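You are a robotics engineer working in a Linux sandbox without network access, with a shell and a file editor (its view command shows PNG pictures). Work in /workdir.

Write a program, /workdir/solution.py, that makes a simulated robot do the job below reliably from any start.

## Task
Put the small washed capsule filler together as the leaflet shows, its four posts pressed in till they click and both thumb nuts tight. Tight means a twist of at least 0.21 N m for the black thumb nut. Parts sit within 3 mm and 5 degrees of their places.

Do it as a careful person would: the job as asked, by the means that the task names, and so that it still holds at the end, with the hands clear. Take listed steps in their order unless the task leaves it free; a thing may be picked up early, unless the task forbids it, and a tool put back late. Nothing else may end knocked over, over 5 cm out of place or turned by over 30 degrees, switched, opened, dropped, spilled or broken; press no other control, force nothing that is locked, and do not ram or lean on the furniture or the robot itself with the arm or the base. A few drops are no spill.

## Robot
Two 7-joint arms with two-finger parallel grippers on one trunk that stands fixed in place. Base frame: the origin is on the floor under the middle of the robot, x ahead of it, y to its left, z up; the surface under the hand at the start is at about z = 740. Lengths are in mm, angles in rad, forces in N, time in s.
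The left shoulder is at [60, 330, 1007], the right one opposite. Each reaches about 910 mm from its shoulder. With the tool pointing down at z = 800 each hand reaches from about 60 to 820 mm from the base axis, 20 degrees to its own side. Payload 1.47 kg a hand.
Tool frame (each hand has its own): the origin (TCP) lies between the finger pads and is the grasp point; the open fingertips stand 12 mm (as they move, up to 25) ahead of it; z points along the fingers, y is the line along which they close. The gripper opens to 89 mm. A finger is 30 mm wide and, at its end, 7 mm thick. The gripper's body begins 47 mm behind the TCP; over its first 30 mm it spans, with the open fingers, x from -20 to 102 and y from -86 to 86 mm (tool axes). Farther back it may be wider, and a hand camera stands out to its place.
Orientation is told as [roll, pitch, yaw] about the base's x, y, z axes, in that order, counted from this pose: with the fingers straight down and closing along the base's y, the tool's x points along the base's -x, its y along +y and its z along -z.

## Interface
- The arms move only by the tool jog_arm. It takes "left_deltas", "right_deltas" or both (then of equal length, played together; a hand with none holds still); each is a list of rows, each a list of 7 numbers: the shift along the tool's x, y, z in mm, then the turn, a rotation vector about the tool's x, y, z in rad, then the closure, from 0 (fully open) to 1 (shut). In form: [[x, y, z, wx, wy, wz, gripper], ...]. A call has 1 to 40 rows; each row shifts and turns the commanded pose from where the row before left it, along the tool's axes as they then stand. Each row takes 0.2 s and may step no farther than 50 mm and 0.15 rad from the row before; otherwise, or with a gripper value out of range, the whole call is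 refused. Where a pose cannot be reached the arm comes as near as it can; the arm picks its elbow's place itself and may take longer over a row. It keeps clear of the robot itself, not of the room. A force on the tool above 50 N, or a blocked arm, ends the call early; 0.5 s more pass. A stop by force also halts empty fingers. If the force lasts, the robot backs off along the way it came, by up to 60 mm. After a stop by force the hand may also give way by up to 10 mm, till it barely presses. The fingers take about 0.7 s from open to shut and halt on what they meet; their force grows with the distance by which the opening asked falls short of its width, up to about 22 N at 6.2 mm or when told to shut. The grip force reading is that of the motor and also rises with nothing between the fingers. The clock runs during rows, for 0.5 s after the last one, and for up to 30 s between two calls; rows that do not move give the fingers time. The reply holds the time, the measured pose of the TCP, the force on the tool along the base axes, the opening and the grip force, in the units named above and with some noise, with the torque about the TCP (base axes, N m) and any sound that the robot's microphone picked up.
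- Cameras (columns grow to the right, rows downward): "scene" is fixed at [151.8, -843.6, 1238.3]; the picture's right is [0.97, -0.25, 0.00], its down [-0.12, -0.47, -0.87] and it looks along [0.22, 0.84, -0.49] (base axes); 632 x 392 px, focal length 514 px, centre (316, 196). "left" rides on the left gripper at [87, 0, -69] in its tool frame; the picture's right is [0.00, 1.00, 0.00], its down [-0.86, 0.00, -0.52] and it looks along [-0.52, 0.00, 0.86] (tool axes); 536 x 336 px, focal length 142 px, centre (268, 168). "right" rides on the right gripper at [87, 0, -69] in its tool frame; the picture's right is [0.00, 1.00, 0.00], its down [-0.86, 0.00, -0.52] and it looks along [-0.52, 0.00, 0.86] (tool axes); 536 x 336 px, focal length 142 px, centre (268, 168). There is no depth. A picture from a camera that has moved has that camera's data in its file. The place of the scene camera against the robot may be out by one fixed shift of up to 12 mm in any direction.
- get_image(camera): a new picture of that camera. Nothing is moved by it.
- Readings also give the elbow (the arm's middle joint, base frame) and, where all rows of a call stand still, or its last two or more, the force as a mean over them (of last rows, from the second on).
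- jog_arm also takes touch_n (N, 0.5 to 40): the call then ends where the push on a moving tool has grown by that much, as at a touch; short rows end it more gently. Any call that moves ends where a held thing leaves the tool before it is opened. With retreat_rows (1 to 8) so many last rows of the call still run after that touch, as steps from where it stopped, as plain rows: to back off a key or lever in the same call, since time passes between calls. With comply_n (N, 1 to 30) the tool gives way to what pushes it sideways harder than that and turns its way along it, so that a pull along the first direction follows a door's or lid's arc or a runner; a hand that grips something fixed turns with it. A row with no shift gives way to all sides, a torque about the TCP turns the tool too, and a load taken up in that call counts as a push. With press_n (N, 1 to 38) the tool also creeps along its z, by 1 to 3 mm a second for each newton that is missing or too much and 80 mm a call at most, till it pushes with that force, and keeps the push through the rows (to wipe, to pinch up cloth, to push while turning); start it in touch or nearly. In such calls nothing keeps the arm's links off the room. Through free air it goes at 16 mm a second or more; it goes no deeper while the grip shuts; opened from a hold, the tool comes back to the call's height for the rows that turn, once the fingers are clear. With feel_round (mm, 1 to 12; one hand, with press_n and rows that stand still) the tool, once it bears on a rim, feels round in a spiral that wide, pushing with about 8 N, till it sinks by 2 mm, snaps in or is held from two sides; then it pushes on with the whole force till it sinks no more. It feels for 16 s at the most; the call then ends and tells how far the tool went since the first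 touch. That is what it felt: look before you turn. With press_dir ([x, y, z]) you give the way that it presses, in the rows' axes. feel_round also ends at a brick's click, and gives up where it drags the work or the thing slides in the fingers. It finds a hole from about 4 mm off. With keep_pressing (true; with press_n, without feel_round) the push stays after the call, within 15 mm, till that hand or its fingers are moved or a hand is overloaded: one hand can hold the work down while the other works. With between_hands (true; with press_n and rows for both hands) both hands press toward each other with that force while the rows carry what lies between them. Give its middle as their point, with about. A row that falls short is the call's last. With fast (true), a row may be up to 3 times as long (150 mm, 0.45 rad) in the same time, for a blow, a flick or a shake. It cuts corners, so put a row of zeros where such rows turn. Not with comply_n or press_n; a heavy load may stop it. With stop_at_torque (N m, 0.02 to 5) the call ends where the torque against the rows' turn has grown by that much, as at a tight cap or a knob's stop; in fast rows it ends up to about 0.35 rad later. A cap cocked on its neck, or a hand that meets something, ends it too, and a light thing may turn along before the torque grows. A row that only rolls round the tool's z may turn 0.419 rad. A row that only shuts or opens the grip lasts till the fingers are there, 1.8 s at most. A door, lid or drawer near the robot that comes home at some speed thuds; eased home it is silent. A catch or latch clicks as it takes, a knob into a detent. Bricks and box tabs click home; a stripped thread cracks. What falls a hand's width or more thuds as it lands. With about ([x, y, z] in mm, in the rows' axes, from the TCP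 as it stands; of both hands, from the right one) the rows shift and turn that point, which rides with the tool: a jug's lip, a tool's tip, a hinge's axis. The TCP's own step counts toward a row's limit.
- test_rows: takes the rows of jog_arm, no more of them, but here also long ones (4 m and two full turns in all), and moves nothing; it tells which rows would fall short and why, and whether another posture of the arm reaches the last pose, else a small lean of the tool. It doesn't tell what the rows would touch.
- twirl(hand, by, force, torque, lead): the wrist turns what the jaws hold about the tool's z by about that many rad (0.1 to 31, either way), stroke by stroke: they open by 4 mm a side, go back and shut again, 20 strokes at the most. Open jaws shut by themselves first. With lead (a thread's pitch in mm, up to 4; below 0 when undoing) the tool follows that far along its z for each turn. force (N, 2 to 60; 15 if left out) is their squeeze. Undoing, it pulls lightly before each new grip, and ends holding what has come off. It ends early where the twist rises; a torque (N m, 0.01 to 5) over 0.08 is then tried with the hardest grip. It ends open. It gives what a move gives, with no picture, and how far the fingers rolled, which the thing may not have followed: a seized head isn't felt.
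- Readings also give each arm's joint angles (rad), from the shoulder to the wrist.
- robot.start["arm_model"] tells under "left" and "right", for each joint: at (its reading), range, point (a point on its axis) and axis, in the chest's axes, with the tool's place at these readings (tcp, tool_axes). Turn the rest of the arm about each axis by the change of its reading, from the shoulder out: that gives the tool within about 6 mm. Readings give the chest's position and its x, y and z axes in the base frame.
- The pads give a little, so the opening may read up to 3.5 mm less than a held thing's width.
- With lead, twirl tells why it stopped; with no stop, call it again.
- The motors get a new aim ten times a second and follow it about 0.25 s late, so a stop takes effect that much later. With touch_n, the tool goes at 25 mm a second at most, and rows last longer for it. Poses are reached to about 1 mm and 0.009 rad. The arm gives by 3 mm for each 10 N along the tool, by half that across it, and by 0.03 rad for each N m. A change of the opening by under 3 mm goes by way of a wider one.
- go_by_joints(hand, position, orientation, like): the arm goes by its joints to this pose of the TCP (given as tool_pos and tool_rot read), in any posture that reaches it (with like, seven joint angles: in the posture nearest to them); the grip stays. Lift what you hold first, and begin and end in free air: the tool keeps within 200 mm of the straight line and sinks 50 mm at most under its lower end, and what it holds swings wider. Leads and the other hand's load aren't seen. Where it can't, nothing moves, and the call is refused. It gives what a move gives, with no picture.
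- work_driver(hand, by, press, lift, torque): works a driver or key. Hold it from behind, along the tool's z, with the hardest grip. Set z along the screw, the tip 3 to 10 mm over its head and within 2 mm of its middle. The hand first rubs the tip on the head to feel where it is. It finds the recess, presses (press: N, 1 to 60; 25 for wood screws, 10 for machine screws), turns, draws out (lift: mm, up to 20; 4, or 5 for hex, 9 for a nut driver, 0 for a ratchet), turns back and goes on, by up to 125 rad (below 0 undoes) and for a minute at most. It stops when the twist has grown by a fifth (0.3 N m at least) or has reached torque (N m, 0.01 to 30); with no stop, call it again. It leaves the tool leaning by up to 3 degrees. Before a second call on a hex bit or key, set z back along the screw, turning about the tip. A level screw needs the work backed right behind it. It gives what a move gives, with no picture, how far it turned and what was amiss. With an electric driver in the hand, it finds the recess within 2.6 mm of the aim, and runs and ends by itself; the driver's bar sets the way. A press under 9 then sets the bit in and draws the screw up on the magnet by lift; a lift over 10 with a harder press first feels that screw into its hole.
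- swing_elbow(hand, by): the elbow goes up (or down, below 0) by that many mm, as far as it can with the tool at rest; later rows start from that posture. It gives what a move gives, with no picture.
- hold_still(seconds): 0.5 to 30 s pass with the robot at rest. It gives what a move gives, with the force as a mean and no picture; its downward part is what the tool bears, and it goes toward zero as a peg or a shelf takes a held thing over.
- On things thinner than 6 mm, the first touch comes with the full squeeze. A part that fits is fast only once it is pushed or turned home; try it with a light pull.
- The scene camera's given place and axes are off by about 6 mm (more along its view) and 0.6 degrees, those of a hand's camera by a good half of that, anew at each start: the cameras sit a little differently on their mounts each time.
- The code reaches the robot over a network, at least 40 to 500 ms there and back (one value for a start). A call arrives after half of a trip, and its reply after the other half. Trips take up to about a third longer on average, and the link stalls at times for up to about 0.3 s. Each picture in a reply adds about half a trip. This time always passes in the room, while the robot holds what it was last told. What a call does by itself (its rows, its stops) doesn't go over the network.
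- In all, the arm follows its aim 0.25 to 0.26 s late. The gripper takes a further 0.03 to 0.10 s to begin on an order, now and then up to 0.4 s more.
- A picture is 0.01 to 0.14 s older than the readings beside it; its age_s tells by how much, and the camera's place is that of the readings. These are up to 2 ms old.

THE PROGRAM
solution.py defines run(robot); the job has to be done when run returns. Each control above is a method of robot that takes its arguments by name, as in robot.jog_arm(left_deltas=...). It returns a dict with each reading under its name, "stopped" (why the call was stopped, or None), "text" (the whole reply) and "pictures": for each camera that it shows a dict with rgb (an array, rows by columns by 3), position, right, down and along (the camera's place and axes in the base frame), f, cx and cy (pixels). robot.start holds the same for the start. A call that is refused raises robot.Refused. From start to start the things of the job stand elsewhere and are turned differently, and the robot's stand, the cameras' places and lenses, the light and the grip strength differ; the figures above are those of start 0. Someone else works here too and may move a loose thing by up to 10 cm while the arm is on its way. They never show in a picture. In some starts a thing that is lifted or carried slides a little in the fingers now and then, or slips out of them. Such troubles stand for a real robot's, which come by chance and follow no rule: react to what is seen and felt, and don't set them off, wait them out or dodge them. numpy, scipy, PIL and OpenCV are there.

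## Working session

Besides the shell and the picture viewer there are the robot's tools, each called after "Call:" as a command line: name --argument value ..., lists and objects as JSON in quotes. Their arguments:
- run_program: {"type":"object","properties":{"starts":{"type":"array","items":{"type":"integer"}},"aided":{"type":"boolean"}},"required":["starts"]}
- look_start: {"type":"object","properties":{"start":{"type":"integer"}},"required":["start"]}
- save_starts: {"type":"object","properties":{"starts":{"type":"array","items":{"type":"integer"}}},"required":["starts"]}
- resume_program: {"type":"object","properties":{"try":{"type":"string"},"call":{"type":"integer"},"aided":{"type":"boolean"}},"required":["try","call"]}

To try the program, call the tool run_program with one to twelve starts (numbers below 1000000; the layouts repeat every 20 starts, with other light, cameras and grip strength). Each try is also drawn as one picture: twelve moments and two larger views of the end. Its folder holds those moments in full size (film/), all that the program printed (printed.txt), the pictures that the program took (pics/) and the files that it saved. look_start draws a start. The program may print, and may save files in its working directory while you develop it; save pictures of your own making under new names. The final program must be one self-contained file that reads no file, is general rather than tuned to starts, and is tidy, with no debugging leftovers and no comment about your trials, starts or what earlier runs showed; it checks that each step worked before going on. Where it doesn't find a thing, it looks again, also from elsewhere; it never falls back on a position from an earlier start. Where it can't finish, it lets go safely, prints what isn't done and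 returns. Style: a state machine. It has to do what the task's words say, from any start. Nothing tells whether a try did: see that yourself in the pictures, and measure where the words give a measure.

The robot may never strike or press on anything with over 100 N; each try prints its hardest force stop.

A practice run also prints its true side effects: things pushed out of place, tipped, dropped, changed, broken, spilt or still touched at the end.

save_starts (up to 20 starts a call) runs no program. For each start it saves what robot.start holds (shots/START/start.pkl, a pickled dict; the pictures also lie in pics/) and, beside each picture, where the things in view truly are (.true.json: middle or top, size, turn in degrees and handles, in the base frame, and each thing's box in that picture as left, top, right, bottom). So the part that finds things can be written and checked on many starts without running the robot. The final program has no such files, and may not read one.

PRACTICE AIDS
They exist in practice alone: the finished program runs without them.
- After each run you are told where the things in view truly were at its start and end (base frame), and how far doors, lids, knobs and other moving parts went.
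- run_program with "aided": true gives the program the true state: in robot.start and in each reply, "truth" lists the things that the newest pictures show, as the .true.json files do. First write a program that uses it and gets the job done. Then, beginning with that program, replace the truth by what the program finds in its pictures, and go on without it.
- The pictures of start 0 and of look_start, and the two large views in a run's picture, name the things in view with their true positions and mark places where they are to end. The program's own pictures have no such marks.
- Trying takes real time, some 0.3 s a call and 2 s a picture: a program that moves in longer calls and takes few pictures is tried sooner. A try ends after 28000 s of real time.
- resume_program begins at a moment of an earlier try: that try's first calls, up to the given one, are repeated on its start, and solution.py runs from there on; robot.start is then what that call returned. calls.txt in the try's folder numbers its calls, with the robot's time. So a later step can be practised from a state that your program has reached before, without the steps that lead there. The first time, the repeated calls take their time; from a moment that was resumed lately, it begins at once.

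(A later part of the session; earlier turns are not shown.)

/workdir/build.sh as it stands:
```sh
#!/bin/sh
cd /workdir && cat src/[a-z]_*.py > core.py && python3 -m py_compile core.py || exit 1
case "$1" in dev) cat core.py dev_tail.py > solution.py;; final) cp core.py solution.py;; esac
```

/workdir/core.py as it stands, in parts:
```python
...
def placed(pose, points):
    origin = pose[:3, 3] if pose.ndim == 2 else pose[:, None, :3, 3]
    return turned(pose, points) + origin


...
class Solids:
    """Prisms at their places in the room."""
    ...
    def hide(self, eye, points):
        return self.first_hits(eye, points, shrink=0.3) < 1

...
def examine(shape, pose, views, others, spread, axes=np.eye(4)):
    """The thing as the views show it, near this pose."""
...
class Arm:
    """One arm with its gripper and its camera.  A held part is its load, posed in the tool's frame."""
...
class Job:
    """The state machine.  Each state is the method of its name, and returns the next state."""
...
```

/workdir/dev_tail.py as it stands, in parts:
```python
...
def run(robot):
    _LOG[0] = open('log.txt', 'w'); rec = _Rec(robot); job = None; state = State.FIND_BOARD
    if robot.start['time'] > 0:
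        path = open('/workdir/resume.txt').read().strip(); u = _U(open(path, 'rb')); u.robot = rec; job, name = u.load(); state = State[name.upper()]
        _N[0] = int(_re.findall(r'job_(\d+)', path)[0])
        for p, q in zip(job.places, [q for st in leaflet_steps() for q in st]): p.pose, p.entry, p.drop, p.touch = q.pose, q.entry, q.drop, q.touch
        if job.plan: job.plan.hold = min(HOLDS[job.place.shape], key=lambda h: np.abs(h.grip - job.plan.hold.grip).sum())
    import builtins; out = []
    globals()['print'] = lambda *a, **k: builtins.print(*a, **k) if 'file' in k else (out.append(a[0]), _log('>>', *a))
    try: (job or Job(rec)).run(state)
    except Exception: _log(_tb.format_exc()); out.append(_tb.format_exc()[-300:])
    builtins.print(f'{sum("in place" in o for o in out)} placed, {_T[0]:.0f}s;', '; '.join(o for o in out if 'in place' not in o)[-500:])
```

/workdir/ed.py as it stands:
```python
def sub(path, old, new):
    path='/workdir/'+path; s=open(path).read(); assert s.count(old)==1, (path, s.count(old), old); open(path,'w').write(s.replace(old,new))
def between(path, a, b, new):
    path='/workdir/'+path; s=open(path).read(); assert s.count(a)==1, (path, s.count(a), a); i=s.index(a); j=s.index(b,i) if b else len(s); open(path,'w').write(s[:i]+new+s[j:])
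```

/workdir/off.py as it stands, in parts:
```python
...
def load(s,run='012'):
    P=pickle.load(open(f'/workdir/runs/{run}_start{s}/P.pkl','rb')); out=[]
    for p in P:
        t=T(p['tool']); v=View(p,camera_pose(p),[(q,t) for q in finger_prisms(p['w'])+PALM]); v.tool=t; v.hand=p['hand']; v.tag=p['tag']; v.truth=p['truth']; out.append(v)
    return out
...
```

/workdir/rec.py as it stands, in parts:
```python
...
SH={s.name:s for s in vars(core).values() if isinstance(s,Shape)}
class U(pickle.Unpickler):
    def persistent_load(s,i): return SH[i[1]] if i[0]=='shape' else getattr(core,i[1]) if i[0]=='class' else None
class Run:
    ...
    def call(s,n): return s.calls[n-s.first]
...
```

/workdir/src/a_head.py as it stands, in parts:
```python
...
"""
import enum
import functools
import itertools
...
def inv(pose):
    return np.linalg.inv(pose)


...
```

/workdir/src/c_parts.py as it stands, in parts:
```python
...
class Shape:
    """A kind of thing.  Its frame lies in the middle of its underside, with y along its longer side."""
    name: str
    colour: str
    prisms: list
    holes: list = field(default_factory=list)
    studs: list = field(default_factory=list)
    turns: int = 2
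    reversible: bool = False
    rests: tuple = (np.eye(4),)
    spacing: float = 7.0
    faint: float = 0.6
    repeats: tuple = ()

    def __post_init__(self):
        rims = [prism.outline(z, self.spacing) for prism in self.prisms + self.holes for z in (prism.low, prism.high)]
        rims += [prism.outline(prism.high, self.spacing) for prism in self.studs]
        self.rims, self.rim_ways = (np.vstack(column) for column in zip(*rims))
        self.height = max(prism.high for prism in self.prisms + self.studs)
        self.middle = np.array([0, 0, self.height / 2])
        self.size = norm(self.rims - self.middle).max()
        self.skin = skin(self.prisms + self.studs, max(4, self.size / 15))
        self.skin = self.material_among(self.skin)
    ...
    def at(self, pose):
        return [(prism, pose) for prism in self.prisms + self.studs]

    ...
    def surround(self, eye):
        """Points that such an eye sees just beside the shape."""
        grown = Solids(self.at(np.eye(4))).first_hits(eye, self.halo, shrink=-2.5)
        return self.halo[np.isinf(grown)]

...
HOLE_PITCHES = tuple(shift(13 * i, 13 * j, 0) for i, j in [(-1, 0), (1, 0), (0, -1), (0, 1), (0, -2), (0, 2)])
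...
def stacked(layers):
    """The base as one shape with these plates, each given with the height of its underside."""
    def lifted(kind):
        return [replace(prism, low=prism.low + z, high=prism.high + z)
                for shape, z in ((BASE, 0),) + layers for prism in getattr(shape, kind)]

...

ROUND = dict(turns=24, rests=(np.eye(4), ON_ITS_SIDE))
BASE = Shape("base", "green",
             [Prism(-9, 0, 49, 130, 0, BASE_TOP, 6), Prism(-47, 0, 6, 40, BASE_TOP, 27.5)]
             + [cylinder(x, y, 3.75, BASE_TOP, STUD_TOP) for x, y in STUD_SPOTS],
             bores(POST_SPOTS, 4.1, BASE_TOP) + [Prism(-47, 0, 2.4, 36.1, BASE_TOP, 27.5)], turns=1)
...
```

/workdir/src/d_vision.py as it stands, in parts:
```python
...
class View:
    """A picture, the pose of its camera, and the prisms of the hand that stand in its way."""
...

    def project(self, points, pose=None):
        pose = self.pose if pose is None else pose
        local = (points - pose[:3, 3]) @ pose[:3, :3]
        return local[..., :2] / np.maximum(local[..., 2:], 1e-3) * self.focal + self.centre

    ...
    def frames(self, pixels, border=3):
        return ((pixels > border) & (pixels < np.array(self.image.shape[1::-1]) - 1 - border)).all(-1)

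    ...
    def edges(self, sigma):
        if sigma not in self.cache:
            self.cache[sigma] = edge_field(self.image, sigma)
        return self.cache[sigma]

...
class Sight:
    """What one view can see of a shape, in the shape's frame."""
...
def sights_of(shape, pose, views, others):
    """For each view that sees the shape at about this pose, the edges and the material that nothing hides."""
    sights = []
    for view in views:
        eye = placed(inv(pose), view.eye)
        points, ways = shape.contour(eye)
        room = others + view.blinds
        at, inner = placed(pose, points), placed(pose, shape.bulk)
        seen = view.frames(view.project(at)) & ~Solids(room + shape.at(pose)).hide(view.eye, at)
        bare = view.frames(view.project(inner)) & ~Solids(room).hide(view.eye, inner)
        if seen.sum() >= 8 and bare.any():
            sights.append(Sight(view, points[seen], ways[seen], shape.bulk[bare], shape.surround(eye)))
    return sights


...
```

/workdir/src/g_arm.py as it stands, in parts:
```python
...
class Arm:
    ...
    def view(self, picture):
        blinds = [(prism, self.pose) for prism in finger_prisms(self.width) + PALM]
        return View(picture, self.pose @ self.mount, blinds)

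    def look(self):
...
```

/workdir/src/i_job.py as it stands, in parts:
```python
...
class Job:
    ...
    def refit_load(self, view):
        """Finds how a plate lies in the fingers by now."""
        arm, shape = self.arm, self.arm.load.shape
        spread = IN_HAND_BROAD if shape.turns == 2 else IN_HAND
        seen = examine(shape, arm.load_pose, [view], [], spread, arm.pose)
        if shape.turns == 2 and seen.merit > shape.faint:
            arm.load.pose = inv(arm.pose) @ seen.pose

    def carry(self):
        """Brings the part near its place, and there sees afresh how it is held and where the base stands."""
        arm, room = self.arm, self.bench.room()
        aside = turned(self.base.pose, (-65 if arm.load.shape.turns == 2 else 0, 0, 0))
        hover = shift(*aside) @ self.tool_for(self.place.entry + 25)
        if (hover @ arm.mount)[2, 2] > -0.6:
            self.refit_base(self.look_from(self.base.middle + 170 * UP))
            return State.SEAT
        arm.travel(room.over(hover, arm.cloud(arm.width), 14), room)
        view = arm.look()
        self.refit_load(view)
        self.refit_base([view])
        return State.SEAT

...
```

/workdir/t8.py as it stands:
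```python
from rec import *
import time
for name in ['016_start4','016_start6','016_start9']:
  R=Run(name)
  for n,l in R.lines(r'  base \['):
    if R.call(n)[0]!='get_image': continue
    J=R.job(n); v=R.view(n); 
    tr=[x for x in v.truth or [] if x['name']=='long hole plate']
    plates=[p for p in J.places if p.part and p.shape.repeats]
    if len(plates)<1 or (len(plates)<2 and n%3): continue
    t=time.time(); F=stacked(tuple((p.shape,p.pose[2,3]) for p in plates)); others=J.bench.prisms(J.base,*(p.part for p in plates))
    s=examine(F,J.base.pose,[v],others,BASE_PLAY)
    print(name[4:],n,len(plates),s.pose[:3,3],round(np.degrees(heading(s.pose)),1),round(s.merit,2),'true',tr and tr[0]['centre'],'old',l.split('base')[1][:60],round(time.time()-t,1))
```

```bash
cd /workdir; sed -i 's/^class U(pickle.Unpickler):/core.Arm.clicked=False; core.Job.doubted=None\nclass U(pickle.Unpickler):/' rec.py; OMP_NUM_THREADS=1 python3 t8.py
```

```text
start4 237 1 [545.03 110.24 751.71] -0.1 0.89 true [385.0, 110.0, 770.0] old  [545.06 110.25 752.  ] -0.15 moved 0.1 m1.38 0.4
start4 345 1 [544.89 110.51 751.85] 0.2 0.83 true [382.0, 109.0, 770.0] old  [544.88 110.46 752.  ] 0.18 moved 0.2 m1.20 0.3
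start4 363 1 [545.21 110.23 751.96] -0.2 0.19 true [481.0, 110.0, 877.0] old  [544.92 110.15 752.  ] -0.02 moved 0.3 m0.97 0.3
start4 375 2 [544.93 110.48 751.82] -0.1 1.54 true [545.0, 110.0, 801.0] old  [545.09 111.92 752.  ] -0.15 moved 1.8 m1.31 0.5
start4 390 2 [544.61 109.99 751.86] -0.2 1.35 true [545.0, 110.0, 801.0] old  [544.73 110.   752.  ] -0.65 moved 2.0 m1.13 0.6
start4 399 2 [544.97 109.97 751.91] -0.3 1.39 true [545.0, 110.0, 801.0] old  [544.63 110.11 752.  ] -0.35 moved 0.1 m1.11 0.6
start4 415 2 [545.36 111.   752.05] -0.1 1.2 true [545.0, 110.0, 801.0] old  [546.82 110.39 752.  ] -0.63 moved 2.2 m1.20 0.6
start4 426 2 [545.12 110.99 751.94] -0.1 1.19 true [545.0, 110.0, 801.0] old  [545.05 111.24 752.  ] 0.03 moved 2.0 m1.18 0.5
start4 446 2 [545.32 109.77 751.64] -0.4 1.44 true [545.0, 110.0, 801.0] old  [552.04 124.56 752.  ] -179.6 moved 15.0 m0.72 0.5
start4 465 2 [546.01 110.36 751.84] -0.3 1.55 true [545.0, 110.0, 801.0] old  [545.69 110.17 752.  ] -0.41 moved 15.7 m0.87 0.4
start4 524 2 [544.63 109.49 751.95] -0.5 1.1 true [545.0, 110.0, 801.0] old  [544.64 109.37 752.  ] -0.48 moved 1.3 m1.23 0.5
start4 538 2 [539.22 114.65 751.79] 2.1 1.09 true [540.0, 115.0, 801.0] old  [538.95 114.66 752.  ] 2.03 moved 7.8 m1.32 0.5
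start4 548 2 [536.26 116.23 751.89] 4.2 1.0 true [537.0, 117.0, 801.0] old  [535.97 116.03 752.  ] 4.14 moved 3.3 m1.22 0.5
start6 288 1 [495.87 -39.37 751.76] 0.1 0.68 true [335.0, -40.0, 770.0] old  [495.9  -39.34 752.  ] 0.11 moved 0.2 m1.07 0.4
start6 300 1 [496.06 -39.42 751.74] 0.1 0.69 true [335.0, -40.0, 770.0] old  [496.03 -39.38 752.  ] 0.09 moved 0.1 m1.08 0.4
start6 369 1 [500.3  -40.45 752.05] -4.5 0.28 true [433.0, -41.0, 876.0] old  [495.73 -39.21 752.  ] -0.94 moved 0.7 m0.91 0.4
start6 411 2 [494.6  -41.78 752.47] -1.2 1.34 true [494.0, -42.0, 801.0] old  [494.91 -41.29 752.  ] -1.12 moved 2.0 m1.29 0.5
start9 243 1 [444.74 -39.54 751.94] -0.2 0.55 true [285.0, -40.0, 770.0] old  [445.12 -39.72 752.  ] -0.13 moved 0.6 m0.83 0.5
start9 315 1 [444.96 -39.65 751.71] -0.1 0.67 true [285.0, -40.0, 770.0] old  [444.81 -40.27 752.  ] -0.14 moved 0.0 m1.11 0.4
start9 336 1 [445.12 -39.12 752.03] -2.5 0.24 true [378.0, -40.0, 876.0] old  [445.65 -38.3  752.  ] -3.08 moved 2.2 m0.81 0.4
start9 351 2 [445.32 -40.73 752.01] -0.2 1.36 true [445.0, -41.0, 801.0] old  [445.15 -43.21 752.  ] -0.46 moved 4.9 m1.13 0.6
start9 367 2 [445.59 -40.05 752.12] -0.4 1.28 true [445.0, -41.0, 801.0] old  [447.22 -44.79 752.  ] -2.08 moved 2.6 m0.64 0.5
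start9 377 2 [445.59 -39.99 752.  ] -0.2 1.16 true [446.0, -40.0, 801.0] old  [448.   -40.55 752.  ] -1.76 moved 4.3 m0.76 0.5
```

```bash
cd /workdir; cat > e1.py <<'E'
from ed import *
sub('src/c_parts.py','''    """A kind of thing.  Its frame lies in the middle of its underside, with y along its longer side."""
''','''    """A kind of thing.  Its frame lies in the middle of its underside, with y along its longer side.

    turns:   how many turns about its z leave it the same.
    rests:   the attitudes in which it can lie on a flat surface.
    spacing: the distance between the points that stand for its edges.
    faint:   the merit under which the pictures are taken not to show it.
    repeats: shifts after which it looks much the same.
    covers:  those of its prisms that are of another colour.
    """
''')
sub('src/c_parts.py','''    repeats: tuple = ()
''','''    repeats: tuple = ()
    covers: list = field(default_factory=list)
''')
between('src/c_parts.py','    def lifted(kind):','ROUND = dict','''    def lifted(kind, some=((BASE, 0),) + layers):
        return [replace(prism, low=prism.low + z, high=prism.high + z) for shape, z in some
                for prism in getattr(shape, kind)]

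    covers = lifted("prisms", [(shape, z) for shape, z in layers if shape.colour != BASE.colour])
    return Shape("filler", BASE.colour, lifted("prisms"), lifted("holes"), turns=1, repeats=HOLE_PITCHES, covers=covers)


''')
sub('src/d_vision.py','''        bare = view.frames(view.project(inner)) & ~Solids(room).hide(view.eye, inner)
''','''        covers = [(prism, pose) for prism in shape.covers]
        bare = view.frames(view.project(inner)) & ~Solids(room + covers).hide(view.eye, inner)
''')
sub('src/g_arm.py','''        return View(picture, self.pose @ self.mount, blinds)
''','''        return View(picture, self.pose @ self.mount, blinds + (self.load.shape.at(self.load_pose) if self.load else []))
''')
sub('src/i_job.py','''        seen = examine(shape, arm.load_pose, [view], [], spread, arm.pose)
        if shape.turns == 2 and seen.merit > shape.faint:
            arm.load.pose = inv(arm.pose) @ seen.pose
''','''        seen = examine(shape, arm.load_pose, [view.without(shape)], [], spread, arm.pose)
        if shape.turns == 2 and seen.merit > shape.faint:
            arm.load.pose = inv(arm.pose) @ seen.pose
''')
sub('src/d_vision.py','''    def project(self, points, pose=None):''','''    def without(self, shape):
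        """The same view, for looking at the held shape that stands in its way."""
        view = copy.copy(self)
        view.blinds = [(prism, pose) for prism, pose in self.blinds if prism not in shape.prisms + shape.studs]
        return view

    def project(self, points, pose=None):''')
sub('src/a_head.py','import enum\n','import copy\nimport enum\n')
E
python3 e1.py; ./build.sh dev; sed -i 's/J=R.job(n); v=R.view(n); $/J=R.job(n); v=R.view(n);/' t8.py; OMP_NUM_THREADS=1 python3 t8.py
```

```text
start4 237 1 [545.05 110.24 751.7 ] -0.1 1.31 true [385.0, 110.0, 770.0] old  [545.06 110.25 752.  ] -0.15 moved 0.1 m1.38 0.5
start4 345 1 [544.89 110.51 751.85] 0.2 1.12 true [382.0, 109.0, 770.0] old  [544.88 110.46 752.  ] 0.18 moved 0.2 m1.20 0.5
start4 363 1 [545.12 110.15 751.87] -0.1 0.53 true [481.0, 110.0, 877.0] old  [544.92 110.15 752.  ] -0.02 moved 0.3 m0.97 0.5
start4 375 2 [544.93 110.45 751.82] -0.1 1.59 true [545.0, 110.0, 801.0] old  [545.09 111.92 752.  ] -0.15 moved 1.8 m1.31 0.7
start4 390 2 [544.61 109.99 751.86] -0.2 1.42 true [545.0, 110.0, 801.0] old  [544.73 110.   752.  ] -0.65 moved 2.0 m1.13 0.7
start4 399 2 [544.97 109.99 751.92] -0.3 1.47 true [545.0, 110.0, 801.0] old  [544.63 110.11 752.  ] -0.35 moved 0.1 m1.11 0.7
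start4 415 2 [545.4  110.99 751.99] -0.1 1.3 true [545.0, 110.0, 801.0] old  [546.82 110.39 752.  ] -0.63 moved 2.2 m1.20 0.5
start4 426 2 [545.15 110.97 751.92] -0.1 1.21 true [545.0, 110.0, 801.0] old  [545.05 111.24 752.  ] 0.03 moved 2.0 m1.18 0.5
start4 446 2 [545.32 109.75 751.64] -0.5 1.35 true [545.0, 110.0, 801.0] old  [552.04 124.56 752.  ] -179.6 moved 15.0 m0.72 0.6
start4 465 2 [546.01 110.36 751.84] -0.3 1.52 true [545.0, 110.0, 801.0] old  [545.69 110.17 752.  ] -0.41 moved 15.7 m0.87 0.7
start4 524 2 [544.68 109.49 751.91] -0.5 1.2 true [545.0, 110.0, 801.0] old  [544.64 109.37 752.  ] -0.48 moved 1.3 m1.23 0.6
start4 538 2 [539.22 114.71 751.91] 2.1 1.26 true [540.0, 115.0, 801.0] old  [538.95 114.66 752.  ] 2.03 moved 7.8 m1.32 0.6
start4 548 2 [536.27 116.32 751.99] 4.2 1.17 true [537.0, 117.0, 801.0] old  [535.97 116.03 752.  ] 4.14 moved 3.3 m1.22 0.6
start6 288 1 [495.87 -39.37 751.76] 0.1 0.98 true [335.0, -40.0, 770.0] old  [495.9  -39.34 752.  ] 0.11 moved 0.2 m1.07 0.5
start6 300 1 [496.06 -39.42 751.74] 0.1 0.98 true [335.0, -40.0, 770.0] old  [496.03 -39.38 752.  ] 0.09 moved 0.1 m1.08 0.4
start6 369 1 [495.38 -40.08 752.  ] -0.0 0.59 true [433.0, -41.0, 876.0] old  [495.73 -39.21 752.  ] -0.94 moved 0.7 m0.91 0.5
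start6 411 2 [494.61 -41.79 752.47] -1.2 1.35 true [494.0, -42.0, 801.0] old  [494.91 -41.29 752.  ] -1.12 moved 2.0 m1.29 0.7
start9 243 1 [444.78 -39.52 751.86] -0.2 0.78 true [285.0, -40.0, 770.0] old  [445.12 -39.72 752.  ] -0.13 moved 0.6 m0.83 0.5
start9 315 1 [444.93 -39.68 751.7 ] -0.1 1.01 true [285.0, -40.0, 770.0] old  [444.81 -40.27 752.  ] -0.14 moved 0.0 m1.11 0.4
start9 336 1 [444.9  -40.48 751.82] -0.5 0.67 true [378.0, -40.0, 876.0] old  [445.65 -38.3  752.  ] -3.08 moved 2.2 m0.81 0.4
start9 351 2 [445.32 -40.73 752.05] -0.2 1.36 true [445.0, -41.0, 801.0] old  [445.15 -43.21 752.  ] -0.46 moved 4.9 m1.13 0.6
start9 367 2 [445.64 -40.1  752.19] -0.4 1.3 true [445.0, -41.0, 801.0] old  [447.22 -44.79 752.  ] -2.08 moved 2.6 m0.64 0.6
start9 377 2 [445.63 -40.   752.14] -0.2 1.22 true [446.0, -40.0, 801.0] old  [448.   -40.55 752.  ] -1.76 moved 4.3 m0.76 0.6
```

```bash
cd /workdir; cat > e1.py <<'E'
from ed import *
sub('src/d_vision.py','''        if seen.sum() >= 8 and bare.any():
            sights.append(Sight(view, points[seen], ways[seen], shape.bulk[bare], shape.surround(eye)))
''','''        halo = shape.surround(eye)
        free = ~Solids(view.blinds).hide(view.eye, placed(pose, halo))
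        if seen.sum() >= 8 and bare.any() and free.any():
            sights.append(Sight(view, points[seen], ways[seen], shape.bulk[bare], halo[free]))
''')
sub('src/i_job.py','''(-65 if arm.load.shape.turns == 2 else 0, 0, 0))''','''(-100 if arm.load.shape.turns == 2 else 0, 0, 0))''')
E
python3 e1.py; ./build.sh dev; OMP_NUM_THREADS=1 python3 t8.py | grep -E " (363|369|336|243|367) "; echo runs/016_start4/job_363.pkl; ls runs/016_start4 | grep job_ | tr '\n' ' '
```

```text
start4 363 1 [545.03 110.18 752.01] -0.0 1.11 true [481.0, 110.0, 877.0] old  [544.92 110.15 752.  ] -0.02 moved 0.3 m0.97 0.5
start6 369 1 [495.72 -39.41 752.06] -0.8 1.27 true [433.0, -41.0, 876.0] old  [495.73 -39.21 752.  ] -0.94 moved 0.7 m0.91 0.4
start9 243 1 [444.78 -39.52 751.86] -0.2 0.78 true [285.0, -40.0, 770.0] old  [445.12 -39.72 752.  ] -0.13 moved 0.6 m0.83 0.5
start9 336 1 [445.35 -39.95 751.83] -0.7 1.27 true [378.0, -40.0, 876.0] old  [445.65 -38.3  752.  ] -3.08 moved 2.2 m0.81 0.5
start9 367 2 [445.64 -40.1  752.19] -0.4 1.3 true [445.0, -41.0, 801.0] old  [447.22 -44.79 752.  ] -2.08 moved 2.6 m0.64 0.7
runs/016_start4/job_363.pkl
job_106.pkl job_113.pkl job_119.pkl job_134.pkl job_141.pkl job_146.pkl job_161.pkl job_168.pkl job_173.pkl job_185.pkl job_192.pkl job_200.pkl job_211.pkl job_218.pkl job_222.pkl job_237.pkl job_245.pkl job_251.pkl job_260.pkl job_268.pkl job_274.pkl job_289.pkl job_298.pkl job_302.pkl job_317.pkl job_325.pkl job_330.pkl job_345.pkl job_352.pkl job_361.pkl job_375.pkl job_383.pkl job_387.pkl job_399.pkl job_407.pkl job_413.pkl job_426.pkl job_433.pkl job_438.pkl job_471.pkl job_477.pkl job_509.pkl job_516.pkl job_522.pkl job_536.pkl job_546.pkl job_562.pkl 
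```

```bash
cd /workdir; cat > e1.py <<'E'
from ed import *
sub('dev_tail.py','''p.pose, p.entry, p.drop, p.touch = q.pose, q.entry, q.drop, q.touch
''','''p.pose, p.entry, p.drop, p.touch, p.slack = q.pose, q.entry, q.drop, q.touch, q.slack
        for a, b in vars(Job(rec)).items(): vars(job).setdefault(a, b)
        for arm in job.arms:
            for a, b in vars(Arm(rec, arm.name)).items(): vars(arm).setdefault(a, b)
''')
E
python3 e1.py; sed -i 's/for a, b in vars(Job(rec)).items(): vars(job).setdefault(a, b)/rec.start = {**robot.start, "pictures": {h: dict(position=[0,0,0], right=[1,0,0], down=[0,1,0], along=[0,0,1]) for h in HANDS}}\n        rec.start.update({k: v for k, v in _pk.load(open("\/workdir\/shots\/0\/start.pkl", "rb")).items() if k not in rec.start})\n        for a, b in vars(Job(rec)).items(): vars(job).setdefault(a, b)/' dev_tail.py; ./build.sh dev; echo /workdir/runs/016_start4/job_426.pkl > resume.txt; sed -n 424,428p runs/016_start4/calls.txt | cut -c1-120
```

```text
424 528.3 s jog_arm
425 529.1 s jog_arm
426 529.1 s get_image
427 530.2 s test_rows
428 530.3 s test_rows
```

Call:
resume_program --try "016_start4" --call 426 --aided true

```text
start 4: the program ran to its end; ended at 1245 s after 458 calls; force stops 0; side effects: none; picture: runs/017_start4/film.png
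truly, at the start (base frame, mm): coil spring middle [446.0, 144.0, 762.0], turned 118.0 degrees; coil spring middle [312.0, 201.0, 747.0], turned 93.0 degrees; coil spring middle [508.0, -47.0, 762.0], turned 48.0 degrees; coil spring middle [435.0, -20.0, 762.0], turned -88.0 degrees; ejector plate middle [580.0, 335.0, 772.0], turned -90.0 degrees; long hole plate middle [385.0, 110.0, 770.0], turned -90.0 degrees; small middle plate middle [375.0, 335.0, 768.0], turned -90.0 degrees; small capping plate middle [477.0, 335.0, 769.0], turned -90.0 degrees; small guard frame middle [370.0, -115.0, 770.0], turned -90.0 degrees; small blue tamper middle [610.0, -115.0, 770.0], turned -90.0 degrees; white scraper card middle [625.0, 110.0, 779.0], turned -90.0 degrees; guide post middle [445.0, -55.0, 795.0], turned -90.0 degrees; guide post middle [445.0, -95.0, 795.0], turned -90.0 degrees; guide post middle [445.0, -135.0, 795.0], turned -90.0 degrees; guide post middle [445.0, -175.0, 795.0], turned -90.0 degrees; black thumb nut middle [299.0, -131.0, 748.0], turned 2.0 degrees
truly, at the end (base frame, mm): coil spring middle [528.0, 181.0, 785.0], turned 161.0 degrees; ejector plate middle [545.0, 110.0, 778.0], turned -90.0 degrees; long hole plate middle [545.0, 111.0, 801.0], turned -90.0 degrees; small middle plate middle [544.0, 110.0, 811.0], turned -90.0 degrees; small capping plate middle [545.0, 110.0, 820.0], turned -90.0 degrees; small guard frame middle [545.0, 111.0, 831.0], turned -90.0 degrees; small blue tamper middle [610.0, -115.0, 770.0], turned -90.0 degrees; white scraper card middle [625.0, 110.0, 779.0], turned 90.0 degrees; guide post middle [527.0, 181.0, 802.0], turned -61.0 degrees; guide post middle [563.0, 41.0, 802.0], turned -75.0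 degrees; guide post middle [527.0, 41.0, 802.0], turned -75.0 degrees; black thumb nut middle [545.0, 223.0, 816.0], turned -55.0 degrees; black thumb nut middle [545.0, -1.0, 816.0], turned 178.0 degrees; cloth tray middle [425.0, -725.0, 762.0], turned -90.0 degrees; divider middle [665.0, -500.0, 774.0], turned 0.0 degrees; slotted block middle [665.0, -500.0, 750.0], turned 0.0 degrees
5 placed, 1245s; the thumb nut is no longer where it was; thumb nuts tight; carry: the middle plate left the fingers; carry: the capping plate left the fingers; carry: the base is not to be seen; carry: the base is not to be seen; carry: the base is not to be seen; carry: the base is not to be seen; not done: scraper card, tamper
```

```bash
cd /workdir; ls runs | tail -3; ./L 017_start4 0 999 "jog" | cut -c1-190 | head -150
```

```text
016_start6
016_start9
017_start4
[426 0s] CHOOSE washer
[426 0s] APPROACH thumb nut
[427 0s] plan left direct hold 0 open 40.8 34.8 wind [1.09 1.] goal [544.99 223.24 815.]
[432 534s] cand thumb nut m0.92 [299.02 -130.83 748.6] yaw27.8 tilt0.1 
[432 534s] confirm True thumb nut m0.96 [298.98 -130.79 748.57] yaw34.7 tilt0.1 
[433 534s] plan left direct hold 0 open 40.8 34.8 wind [1.09 1.] goal [544.99 223.24 815.]
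[433 534s] PICK thumb nut
[441 544s] CARRY thumb nut
[444 549s] load shift [0. 0. 0.] [0. 0. 0.] thumb nut m1.05 [547.21 223.18 852.85] yaw45.2 tilt2.9 | before 
[444 549s] base [545.25 109.93 752.] -0.47 moved 1.3 m1.37
[444 549s] SEAT thumb nut
[458 568s] CHECK thumb nut
[462 569s] base [545.34 110.51 752.] -0.23 moved 0.6 m1.33
[462 569s] seen True thumb nut m1.28 [545.75 222.83 822.77] yaw-0.2 tilt0.2 err[0.75 -0.17 -1.23] tt 0 off [-0.05 0.31 -0.23]
[462 569s] >> thumb nut in place
[462 569s] CHOOSE thumb nut
[462 569s] APPROACH thumb nut
[463 569s] plan left direct hold 0 open 40.8 34.8 wind [0.97 0.86] goal [544.88 -1.48 815.]
[469 580s] cand thumb nut m0.35 [456.41 -246.21 748.71] yaw26.4 tilt0.1 
[469 580s] confirm False thumb nut m1.26 [456.19 -245.74 748.11] yaw18.1 tilt0.1 
[469 580s] >> the thumb nut is no longer where it was
[469 580s] CHOOSE thumb nut
[469 580s] SEARCH thumb nut
[475 586s] cand thumb nut m0.92 [379.56 -163.82 789.61] yaw88.9 tilt89.6 
[475 586s] cand thumb nut m0.68 [411.99 -316.25 748.53] yaw-1.2 tilt0.0 
[475 586s] cand thumb nut m0.66 [379.27 -92.9 784.23] yaw-1.5 tilt0.1 
[475 586s] cand thumb nut m0.35 [386.94 -186.97 789.57] yaw91.2 tilt90.0 
[481 594s] cand thumb nut m0.29 [380.46 -157.75 789.57] yaw8.5 tilt89.9 
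[481 594s] confirm False thumb nut m0.92 [379.56 -163.82 789.61] yaw88.9 tilt89.6 
[487 601s] cand thumb nut m0.87 [411.91 -316.34 749.67] yaw14.1 tilt0.1 
[487 601s] confirm True thumb nut m0.87 [411.91 -316.34 749.67] yaw14.1 tilt0.1 
[487 601s] CHOOSE thumb nut
[487 601s] APPROACH thumb nut
[489 606s] plan right direct hold 0 open 40.8 34.8 wind [0.56 0.6] goal [544.88 -1.48 815.]
[494 610s] cand thumb nut m1.14 [412.19 -315.75 748.39] yaw-2.0 tilt0.1 
[494 610s] confirm True thumb nut m1.16 [412.18 -315.74 748.42] yaw18.0 tilt0.2 
[495 610s] plan right direct hold 0 open 40.8 34.8 wind [0.56 0.6] goal [544.88 -1.48 815.]
[495 610s] PICK thumb nut
[501 620s] CARRY thumb nut
[503 622s] load shift [0. 0. 0.] [0. 0. 0.] thumb nut m0.90 [545.96 1.02 852.8] yaw-0.1 tilt4.9 | before 
[503 622s] base [545.88 111.31 752.] -0.3 moved 1.0 m1.45
[503 622s] SEAT thumb nut
[512 634s] CHECK thumb nut
[516 636s] base [545.78 111.12 752.] -0.28 moved 0.2 m1.43
[516 636s] seen True thumb nut m1.15 [545.84 -1.01 822.16] yaw-0.3 tilt0.2 off [0.61 -0.14 -0.84]
[516 636s] >> thumb nut in place
[516 636s] CHOOSE thumb nut
[516 636s] RUN_NUTS_DOWN thumb nut
[522 642s] base [545.75 110.81 752.] -0.17 moved 0.3 m1.44
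[522 642s] seen True thumb nut m1.01 [545.27 -1.44 823.56] yaw0.0 tilt0.3 off [-0.15 -0.24 0.56]
[577 729s] base [545.94 110.32 752.] -0.12 moved 0.5 m1.45
[577 729s] seen True thumb nut m0.97 [545.67 -1.83 817.27] yaw-0.2 tilt0.1 off [-0.04 -0.15 -0.04]
[584 739s] base [545.13 110.25 752.] -0.25 moved 0.8 m1.51
[584 739s] seen True thumb nut m0.99 [545.24 222.34 824.37] yaw-0.1 tilt0.1 err[0.24 -0.66 0.37] tt 0 off [-0.37 0.09 1.37]
[632 826s] base [545.69 110.3 752.] -0.21 moved 0.6 m1.51
[632 826s] seen True thumb nut m0.93 [545.92 222.47 817.15] yaw-0.1 tilt0.2 err[-0.08 -0.53 0.15] tt 0 off [-0.18 0.17 -0.16]
[632 826s] TIGHTEN thumb nut
[638 830s] base [545.41 110.48 752.] -0.21 moved 0.3 m1.51
[638 830s] seen True thumb nut m0.95 [545.56 222.61 816.95] yaw-0.2 tilt0.1 err[-0.44 -0.39 -0.05] tt 0 off [-0.25 0.13 -0.21]
[644 853s] twi l 1 {'hand': 'left', 'by': 12, 'torque': 0.3, 'lead': 1.25} [545.6 222.9 837.2] [0. 0. 1.03] F [0.4 0. 0.6] M 0.01 w 41.2 {'stopped': 'the twist at the wrist rose to the torqu
[652 860s] base [545.57 110.84 752.] 0.06 moved 0.4 m1.39
[652 860s] seen True thumb nut m0.90 [545.39 -1.84 817.42] yaw0.2 tilt0.3 off [-0.3 -0.68 0.15]
[660 896s] twi l 1 {'hand': 'left', 'by': 12, 'torque': 0.3, 'lead': 1.25} [544.7 -1.8 838.6] [0.01 -0.01 1.86] F [0.9 -0.1 0.5] M -0.04 w 39.7 {'stopped': 'the twist at the wrist rose to th
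[668 902s] base [544.58 110.22 752.] -0.45 moved 1.2 m1.53
[668 902s] seen True thumb nut m0.97 [545.31 222.7 815.93] yaw-0.3 tilt0.0 err[0.31 -0.3 -0.07] tt 0 off [-0.15 0.48 -0.37]
[678 925s] twi l 1 {'hand': 'left', 'by': 12, 'torque': 0.3, 'lead': 1.25} [545.5 222.5 837.2] [-0. 0. 2.58] F [-0.3 -0.1 0.] M 0.0 w 42.0 {'stopped': 'the twist at the wrist rose to the tor
[680 927s] >> thumb nuts tight
[680 927s] CHOOSE thumb nut
[680 927s] APPROACH middle plate
[681 927s] plan left direct hold 0 open 72 66 wind [1.55 1.99] goal [544.58 110.22 806.7]
[686 930s] confirm True middle plate m1.58 [374.8 334.98 768.] yaw-0.0 tilt0.0 err[-0.2 -0.02 0.] tt 0
[687 930s] plan left direct hold 0 open 72 66 wind [1.55 1.99] goal [544.58 110.22 806.7]
[687 930s] PICK middle plate
[692 938s] CARRY middle plate
[693 939s] MISHAP the middle plate left the fingers
[693 939s] >> carry: the middle plate left the fingers
[693 939s] RECOVER middle plate
[694 941s] CHOOSE middle plate
[694 941s] SEARCH middle plate
[700 943s] cand middle plate m1.45 [390.93 290.43 769.42] yaw178.3 tilt7.4 err[-0.07 -0.57 2.42] tt 8
[700 943s] CHOOSE middle plate
[700 943s] APPROACH middle plate
[701 943s] plan left direct hold 1 open 72 66 wind [1.61 2.01] goal [544.58 110.22 806.7]
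[706 954s] confirm True middle plate m1.68 [390.95 290.63 769.4] yaw178.5 tilt7.5 err[-0.05 -0.37 2.4] tt 8
[707 954s] plan left direct hold 1 open 72 66 wind [1.61 2.01] goal [544.58 110.22 806.7]
[707 954s] PICK middle plate
[712 963s] CARRY middle plate
[714 965s] load shift [-0.29 -0.03 2.32] [0.11 -0.17 -0.32] middle plate m1.49 [443.32 112.78 872.75] yaw0.2 tilt0.3 err[0.32 -0.22 -0.25] tt 1 | before err[0.28 -0.5 2.07] tt 1
[714 965s] base [544.72 110.4 752.] -0.47 moved 0.2 m1.60
[714 965s] SEAT middle plate
[721 980s] CHECK middle plate
[725 982s] base [544.97 110. 752.] -0.28 moved 0.5 m1.49
[725 982s] seen True middle plate m1.49 [544.31 109.88 811.12] yaw-0.4 tilt0.1 err[0.31 -0.12 0.12] tt 0 off [-0.66 -0.13 0.42]
[725 982s] >> middle plate in place
[725 982s] CHOOSE middle plate
[725 982s] APPROACH capping plate
[726 982s] plan left direct hold 0 open 72 66 wind [1.56 1.99] goal [544.97 110. 814.7]
[731 988s] confirm True capping plate m1.66 [476.8 334.98 769.] yaw-0.0 tilt0.0 err[-0.2 -0.02 0.] tt 0
[732 988s] plan left direct hold 0 open 72 66 wind [1.56 1.99] goal [544.97 110. 814.7]
[732 988s] PICK capping plate
[738 996s] CARRY capping plate
[739 999s] MISHAP the capping plate left the fingers
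[739 999s] >> carry: the capping plate left the fingers
[739 999s] RECOVER capping plate
[740 1000s] CHOOSE capping plate
[740 1000s] SEARCH capping plate
[746 1003s] cand capping plate m1.46 [433.24 112.38 764.29] yaw173.9 tilt5.1 err[0.24 -0.62 0.29] tt 5
[746 1003s] cand capping plate m0.89 [512.19 154.4 777.17] yaw-4.1 tilt7.4 
[746 1003s] cand capping plate m0.85 [507.9 67.71 788.33] yaw-3.8 tilt9.1 
[746 1003s] CHOOSE capping plate
[746 1003s] APPROACH capping plate
[747 1003s] plan left direct hold 0 open 72 66 wind [1.94 1.99] goal [544.97 110. 814.7]
[752 1016s] confirm True capping plate m1.56 [433.25 112.43 764.29] yaw173.6 tilt5.0 err[0.25 -0.57 0.29] tt 5
[753 1016s] plan left direct hold 0 open 72 66 wind [1.94 1.99] goal [544.97 110. 814.7]
[753 1016s] PICK capping plate
[759 1026s] CARRY capping plate
[761 1028s] load shift [-0.54 -0.2 0.36] [-0.81 0.05 -0.38] capping plate m1.34 [445.6 109.99 874.68] yaw-0.1 tilt0.8 err[0.6 -0.01 -0.32] tt 1 | before err[0.4 -0.54 0.04] tt 1
[761 1028s] base [544.38 109.6 752.] -0.39 moved 0.7 m1.35
[761 1028s] SEAT capping plate
[770 1041s] CHECK capping plate
[774 1042s] base [545.02 110.21 752.] -0.43 moved 0.9 m1.53
[774 1042s] seen True capping plate m1.19 [544.84 109.91 819.66] yaw-0.4 tilt0.4 err[-0.16 -0.09 -0.34] tt 0 off [-0.18 -0.3 -0.04]
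[774 1042s] >> capping plate in place
[774 1042s] CHOOSE capping plate
[774 1042s] APPROACH guard frame
[775 1042s] plan left direct hold 0 open 72 66 wind [2.53 1.99] goal [545.02 110.21 824.7]
[780 1049s] confirm True guard frame m1.01 [369.79 -115.02 770.] yaw-0.0 tilt0.0 err[-0.21 -0.02 0.] tt 0
[781 1049s] plan left direct hold 0 open 72 66 wind [2.53 1.99] goal [545.02 110.21 824.7]
[781 1049s] PICK guard frame
[785 1056s] CARRY guard frame
[787 1058s] load shift [0. 0. 0.] [0. 0. 0.] guard frame m0.50 [443.08 111.16 877.71] yaw1.4 tilt6.4 err[-1.92 -0.84 7.71] tt 0 | before err[-0.24 -0.98 4.3] tt 0
[787 1058s] base [544.98 109.93 752.] -0.51 moved 0.3 m1.51
[787 1058s] SEAT guard frame
[799 1073s] CHECK guard frame
[803 1075s] base [545.48 110.72 752.] -0.46 moved 0.9 m1.31
[803 1075s] seen True guard frame m1.13 [545.46 110.19 831.46] yaw-0.5 tilt0.1 err[0.46 -0.81 0.46] tt 0 off [-0.01 -0.52 0.76]
[803 1075s] >> guard frame in place
[803 1075s] CHOOSE guard frame
[803 1075s] APPROACH scraper card
[804 1075s] plan left direct hold 1 open 84 78 wind [3.52 3.6] goal [498.48 111.1 769.7]
[810 1083s] confirm True scraper card m0.47 [624.8 109.98 778.75] yaw-0.0 tilt0.0 err[-0.2 -0.02 -0.25] tt 0
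[811 1083s] plan left direct hold 1 open 84 78 wind [3.52 3.6] goal [498.48 111.1 769.7]
[811 1083s] PICK scraper card
[816 1090s] CARRY scraper card
[819 1094s] load shift [-0.71 -0.15 1.34] [-0.35 1.89 0.13] scraper card m0.46 [400.05 111.2 829.52] yaw179.3 tilt2.1 err[-0.95 0.2 -1.48] tt 1 | before err[-0.24 0.05 -0.14] tt 1
[825 1098s] MISHAP the base is not to be seen
[825 1098s] >> carry: the base is not to be seen
[825 1098s] RECOVER scraper card
[826 1120s] CARRY scraper card
[828 1121s] load shift [0.01 -0.07 -0.08] [0.17 0.02 -0.12] scraper card m0.44 [399.03 113.05 830.47] yaw179.5 tilt0.2 err[-0.97 0.05 -1.53] tt 1 | before err[-0.99 -0.02 -1.61] tt 1
```

```bash
cd /workdir; ./L 017_start4 687 694 | cut -c1-250; ./L 017_start4 732 740 | cut -c1-250;  ./L 017_start4 781 799 | cut -c1-200; ./L 017_start4 811 830 | cut -c1-200; python3 - <<'E'
from rec import *
R=Run('017_start4')
for n in (693,739,644,660,678):
    print(n,{k:v for k,v in R.call(n)[2].items() if not k.startswith(('right','chest','pict','truth','arm_m'))})
E
```

```text
[687 930s] plan left direct hold 0 open 72 66 wind [1.55 1.99] goal [544.58 110.22 806.7]
[687 930s] PICK middle plate
[688 933s] jog l 2 [373.7 334.2 801.7] [0. -0. 1.57] F [0.2 -0.3 0.3] M 0.04 w 72.0 
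[689 934s] jog l 1 [374.5 334.4 801.5] [0. -0. 1.57] F [-0.1 0.7 -0.5] M 0.0 w 72.0 
[690 935s] jog l 5 {'touch_n': 4} [374.6 335.7 785.9] [0.01 0. 1.57] F [-0.1 0.7 0.7] M 0.04 w 72.0 
[691 936s] jog l 2 [375.1 335.7 785.9] [0. -0. 1.57] F [0.3 -0.4 -0.5] M 0.01 w 58.3 
[692 938s] jog l 4 [375.1 335. 814.2] [0. -0. 1.57] F [-0.9 -0.1 -0.5] M -0.02 w 58.3 
[692 938s] CARRY middle plate
[693 939s] jog l 7 [428.4 163.3 873.5] [0. 0.01 1.55] F [-1.1 -2.3 0.4] M -0.02 w 0.0 {'stopped': 'row 7 (left hand): the held thing left the tool; the commanded pose is now the '}
[693 939s] MISHAP the middle plate left the fingers
[693 939s] >> carry: the middle plate left the fingers
[693 939s] RECOVER middle plate
[694 941s] jog l 2 [427.9 167.8 871.7] [0. 0.01 1.56] F [-0.4 -0.2 0.4] M 0.02 w 40.0 
[694 941s] CHOOSE middle plate
[694 941s] SEARCH middle plate
[732 988s] plan left direct hold 0 open 72 66 wind [1.56 1.99] goal [544.97 110. 814.7]
[732 988s] PICK capping plate
[733 990s] jog l 2 [478. 334.5 804.1] [0. -0.01 1.57] F [-0.1 -0.2 -0.4] M 0.02 w 71.4 
[734 991s] jog l 1 [476.8 334.4 803.1] [-0. 0. 1.56] F [0.5 -0.2 1.1] M 0.0 w 71.4 
[735 993s] jog l 6 {'touch_n': 4} [477.3 334.4 785.4] [0. 0. 1.57] F [0.6 -0.3 -0.6] M 0.0 w 71.4 
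[736 994s] jog l 1 [476.6 335.2 787.4] [0. 0. 1.57] F [0.3 0.9 -0.5] M -0.01 w 71.4 
[737 995s] jog l 2 [477.1 335.6 787.2] [0. 0. 1.57] F [-1. 0.7 1.2] M 0.0 w 57.9 
[738 996s] jog l 4 [477. 335.5 813.9] [0. 0. 1.57] F [-0.1 -0.6 0.] M 0.01 w 57.9 
[738 996s] CARRY capping plate
[739 999s] jog l 8 [446.3 110.2 893.7] [0. -0.01 1.57] F [0.5 -1. 0.2] M 0.01 w 0.0 {'stopped': 'row 8 (left hand): the held thing left the tool; the commanded pose is now the '}
[739 999s] MISHAP the capping plate left the fingers
[739 999s] >> carry: the capping plate left the fingers
[739 999s] RECOVER capping plate
[740 1000s] jog l 2 [446.5 109.3 894.] [0. -0.01 1.57] F [0. 0.6 0.2] M 0.03 w 39.8 
[740 1000s] CHOOSE capping plate
[740 1000s] SEARCH capping plate
[781 1049s] plan left direct hold 0 open 72 66 wind [2.53 1.99] goal [545.02 110.21 824.7]
[781 1049s] PICK guard frame
[782 1051s] jog l 2 [369.8 -114.7 804.3] [0. -0. 1.57] F [0.2 0.9 -0.3] M 0.01 w 71.5 
[783 1053s] jog l 6 {'touch_n': 4} [369.1 -115.3 787.8] [-0.01 0. 1.57] F [-0.1 0.2 -0.5] M 0.0 w 71.5 
[784 1054s] jog l 2 [369. -115.4 788.] [-0.01 0. 1.57] F [-0.3 0.8 0.4] M 0.0 w 58.1 
[785 1056s] jog l 4 [368.3 -116. 814.6] [-0.01 0. 1.57] F [0.6 -0.9 -0.4] M 0.01 w 58.1 
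[785 1056s] CARRY guard frame
[786 1058s] jog l 7 [444.8 110.6 892.3] [0. -0. 1.57] F [-0.8 0. -1.2] M 0.0 w 58.1 
[787 1058s] load shift [0. 0. 0.] [0. 0. 0.] guard frame m0.50 [443.08 111.16 877.71] yaw1.4 tilt6.4 err[-1.92 -0.84 7.71] tt 0 | before err[-0.24 -0.98 4.3] tt 0
[787 1058s] base [544.98 109.93 752.] -0.51 moved 0.3 m1.51
[787 1058s] SEAT guard frame
[788 1060s] jog l 3 [545.6 111.1 891.4] [0. -0. 1.56] F [-0.6 0.1 -0.5] M 0.01 w 58.1 
[789 1062s] jog l 5 {'touch_n': 6.0} [545.6 108.3 874.8] [-0. 0.01 1.56] F [-0.2 -1.4 -0.3] M 0.07 w 58.1 
[790 1063s] jog l 1 [544.5 110. 872.9] [0. 0. 1.56] F [0.1 -0.3 -0.9] M 0.03 w 58.1 
[791 1064s] jog l 1 [545.2 108.7 874.2] [-0. 0.01 1.56] F [-0.1 0.9 -0.1] M -0.01 w 58.1 
[792 1064s] jog l 1 [545. 109. 872.6] [0. 0. 1.56] F [0.5 -0.1 -0.6] M 0.0 w 58.1 
[793 1065s] jog l 1 [545.5 110.4 873.4] [-0. 0.01 1.56] F [-0.7 -0.2 -0.3] M 0.02 w 58.1 
[794 1066s] jog l 1 [545.1 109. 873.4] [-0. 0. 1.56] F [-0.1 0.3 -0.6] M 0.0 w 58.1 
[795 1066s] jog l 1 [544.5 109.8 874.4] [-0. 0.01 1.56] F [-0.4 1. -0.2] M -0.03 w 58.1 
[796 1070s] jog l 14 {'touch_n': 6.0} [545.1 109.7 853.1] [-0.01 0. 1.56] F [0.8 0. -0.3] M -0.01 w 58.1 {'stopped': 'row 14 (left hand): TOUCH
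[797 1071s] jog l 2 [545.1 109.6 853.1] [-0.01 0. 1.56] F [-1.1 -0.2 0.2] M 0.0 w 66.0 
[798 1073s] jog l 5 [545.2 109.2 891.1] [-0.01 0. 1.56] F [-0.8 0.2 -0.1] M -0.01 w 66.0 
[799 1073s] jog l 1 [544.7 109.8 892.1] [-0.01 0. 1.56] F [0.7 -0.3 -0.9] M 0.03 w 66.0 
[799 1073s] CHECK guard frame
[811 1083s] plan left direct hold 1 open 84 78 wind [3.52 3.6] goal [498.48 111.1 769.7]
[811 1083s] PICK scraper card
[812 1085s] jog l 1 [620.3 110.1 832.8] [-0. 0. 3.14] F [-0.4 0.4 0.9] M 0.03 w 84.2 
[813 1086s] jog l 1 [620. 110.2 831.1] [-0. 0. 3.14] F [0. -0.5 0.5] M -0.07 w 84.2 
[814 1088s] jog l 8 {'touch_n': 4} [619.2 109.7 809.8] [0. -0.01 -3.14] F [0.3 -0.2 -0.8] M 0.02 w 84.2 
[815 1089s] jog l 2 [619.3 109.8 809.9] [0. -0.01 -3.14] F [-0.2 -0.4 0.] M 0.03 w 70.1 
[816 1090s] jog l 4 [619.6 109.6 836.6] [0. -0.01 -3.14] F [-0.8 -0.2 -0.3] M 0.02 w 70.1 
[816 1090s] CARRY scraper card
[817 1093s] jog l 8 [391.5 113.6 906.5] [0. 0. 3.13] F [-0.1 0.9 -0.9] M 0.0 w 70.1 
[818 1094s] jog l 4 [395.2 111.2 862.] [0. 0. 3.13] F [0.7 -0.4 -0.4] M 0.01 w 70.1 
[819 1094s] load shift [-0.71 -0.15 1.34] [-0.35 1.89 0.13] scraper card m0.46 [400.05 111.2 829.52] yaw179.3 tilt2.1 err[-0.95 0.2 -1.48] tt 1 | before err[-0.24 0.05 -0.14] tt 1
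[821 1097s] jog l 3 [407.7 39.7 903.8] [-0.01 -0. 3.14] F [-1. -1.1 -0.7] M -0.03 w 70.1 
[824 1098s] jog l 3 [409.8 158.3 907.3] [-0. 0. -2.87] F [-1. 0.6 -0.5] M -0.02 w 70.1 
[825 1098s] MISHAP the base is not to be seen
[825 1098s] >> carry: the base is not to be seen
[825 1098s] RECOVER scraper card
[826 1120s] jog l 6 {'touch_n': 3} [410.2 156.9 918.7] [-0. 0. -2.87] F [0.8 0.3 0.1] M -0.01 w 70.1 
[826 1120s] CARRY scraper card
[827 1121s] jog l 3 [395.2 112.8 863.] [-0. -0.03 3.13] F [0.5 -0.5 0.4] M -0.02 w 70.1 
[828 1121s] load shift [0.01 -0.07 -0.08] [0.17 0.02 -0.12] scraper card m0.44 [399.03 113.05 830.47] yaw179.5 tilt0.2 err[-0.97 0.05 -1.53] tt 1 | before err[-0.99 -0.02 -1.61] tt 1
[830 1124s] jog l 3 [406.2 38.6 904.3] [-0. -0.01 3.14] F [0.5 -0.7 -1.] M -0.02 w 70.1 
693 {'stopped': 'stopped in row 7 (left hand): the held thing left the tool; the commanded pose is now the measured one', 'time': 939.4, 'left_tool_pos': [428.4, 163.3, 873.5], 'left_tool_rot': [0.002, 0.007, 1.554], 'left_force': [-1.1, -2.3, 0.4], 'left_moment': [0.17, -0.07, -0.02], 'left_grip_width': 0.0, 'left_gripper_force': 22.8, 'left_joint angles': [0.255, -0.084, 0.164, 2.424, 0.031, 0.799, -1.192], 'left_elbow': [85.2, 314.7, 1303.5], "left joints allow a turn about the tool's z of": [1.745, -4.189], 'stopped in row 7 (left hand)': 'the held thing left the tool; the commanded pose is now the measured one'}
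739 {'stopped': 'stopped in row 8 (left hand): the held thing left the tool; the commanded pose is now the measured one', 'time': 998.9, 'left_tool_pos': [446.3, 110.2, 893.7], 'left_tool_rot': [0.002, -0.005, 1.569], 'left_force': [0.5, -1.0, 0.2], 'left_moment': [0.0, -0.01, 0.01], 'left_grip_width': 0.0, 'left_gripper_force': 22.8, 'left_joint angles': [0.33, 0.012, 0.188, 2.25, -0.007, 0.885, -1.049], 'left_elbow': [106.1, 300.1, 1299.4], "left joints allow a turn about the tool's z of": [1.92, -4.014], 'stopped in row 8 (left hand)': 'the held thing left the tool; the commanded pose is now the measured one'}
644 {'stopped': 'the twist at the wrist rose to the torque asked for', 'time': 853.4, 'left_tool_pos': [545.6, 222.9, 837.2], 'left_tool_rot': [0.004, 0.003, 1.03], 'left_force': [0.4, 0.0, 0.6], 'left_mean force': [0.03, -0.01, 0.01], 'left_moment': [0.01, 0.01, 0.01], 'left_grip_width': 41.2, 'left_gripper_force': 0.1, 'left_joint angles': [-0.01, 0.274, 0.236, 2.101, -0.087, 0.778, -1.833], 'left_elbow': [188.2, 320.3, 1273.0], 'fingers rolled': 1.972, 'strokes': 3}
660 {'stopped': 'the twist at the wrist rose to the torque asked for', 'time': 895.6, 'left_tool_pos': [544.7, -1.8, 838.6], 'left_tool_rot': [0.005, -0.01, 1.86], 'left_force': [0.9, -0.1, 0.5], 'left_mean force': [0.07, -0.13, -0.16], 'left_moment': [0.0, 0.01, -0.04], 'left_grip_width': 39.7, 'left_gripper_force': 0.1, 'left_joint angles': [0.347, 0.557, 0.304, 1.681, -0.201, 0.944, -0.552], 'left_elbow': [241.0, 248.8, 1228.6], 'fingers rolled': 3.822, 'strokes': 4}
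678 {'stopped': 'the twist at the wrist rose to the torque asked for', 'time': 924.6, 'left_tool_pos': [545.5, 222.5, 837.2], 'left_tool_rot': [-0.004, 0.0, 2.58], 'left_force': [-0.3, -0.1, 0.0], 'left_mean force': [0.04, -0.01, 0.16], 'left_moment': [-0.01, -0.03, 0.0], 'left_grip_width': 42.0, 'left_gripper_force': 0.0, 'left_joint angles': [0.096, 0.265, 0.127, 2.108, -0.052, 0.768, -0.307], 'left_elbow': [186.4, 309.9, 1275.0], 'fingers rolled': 0.017, 'strokes': 2}
```

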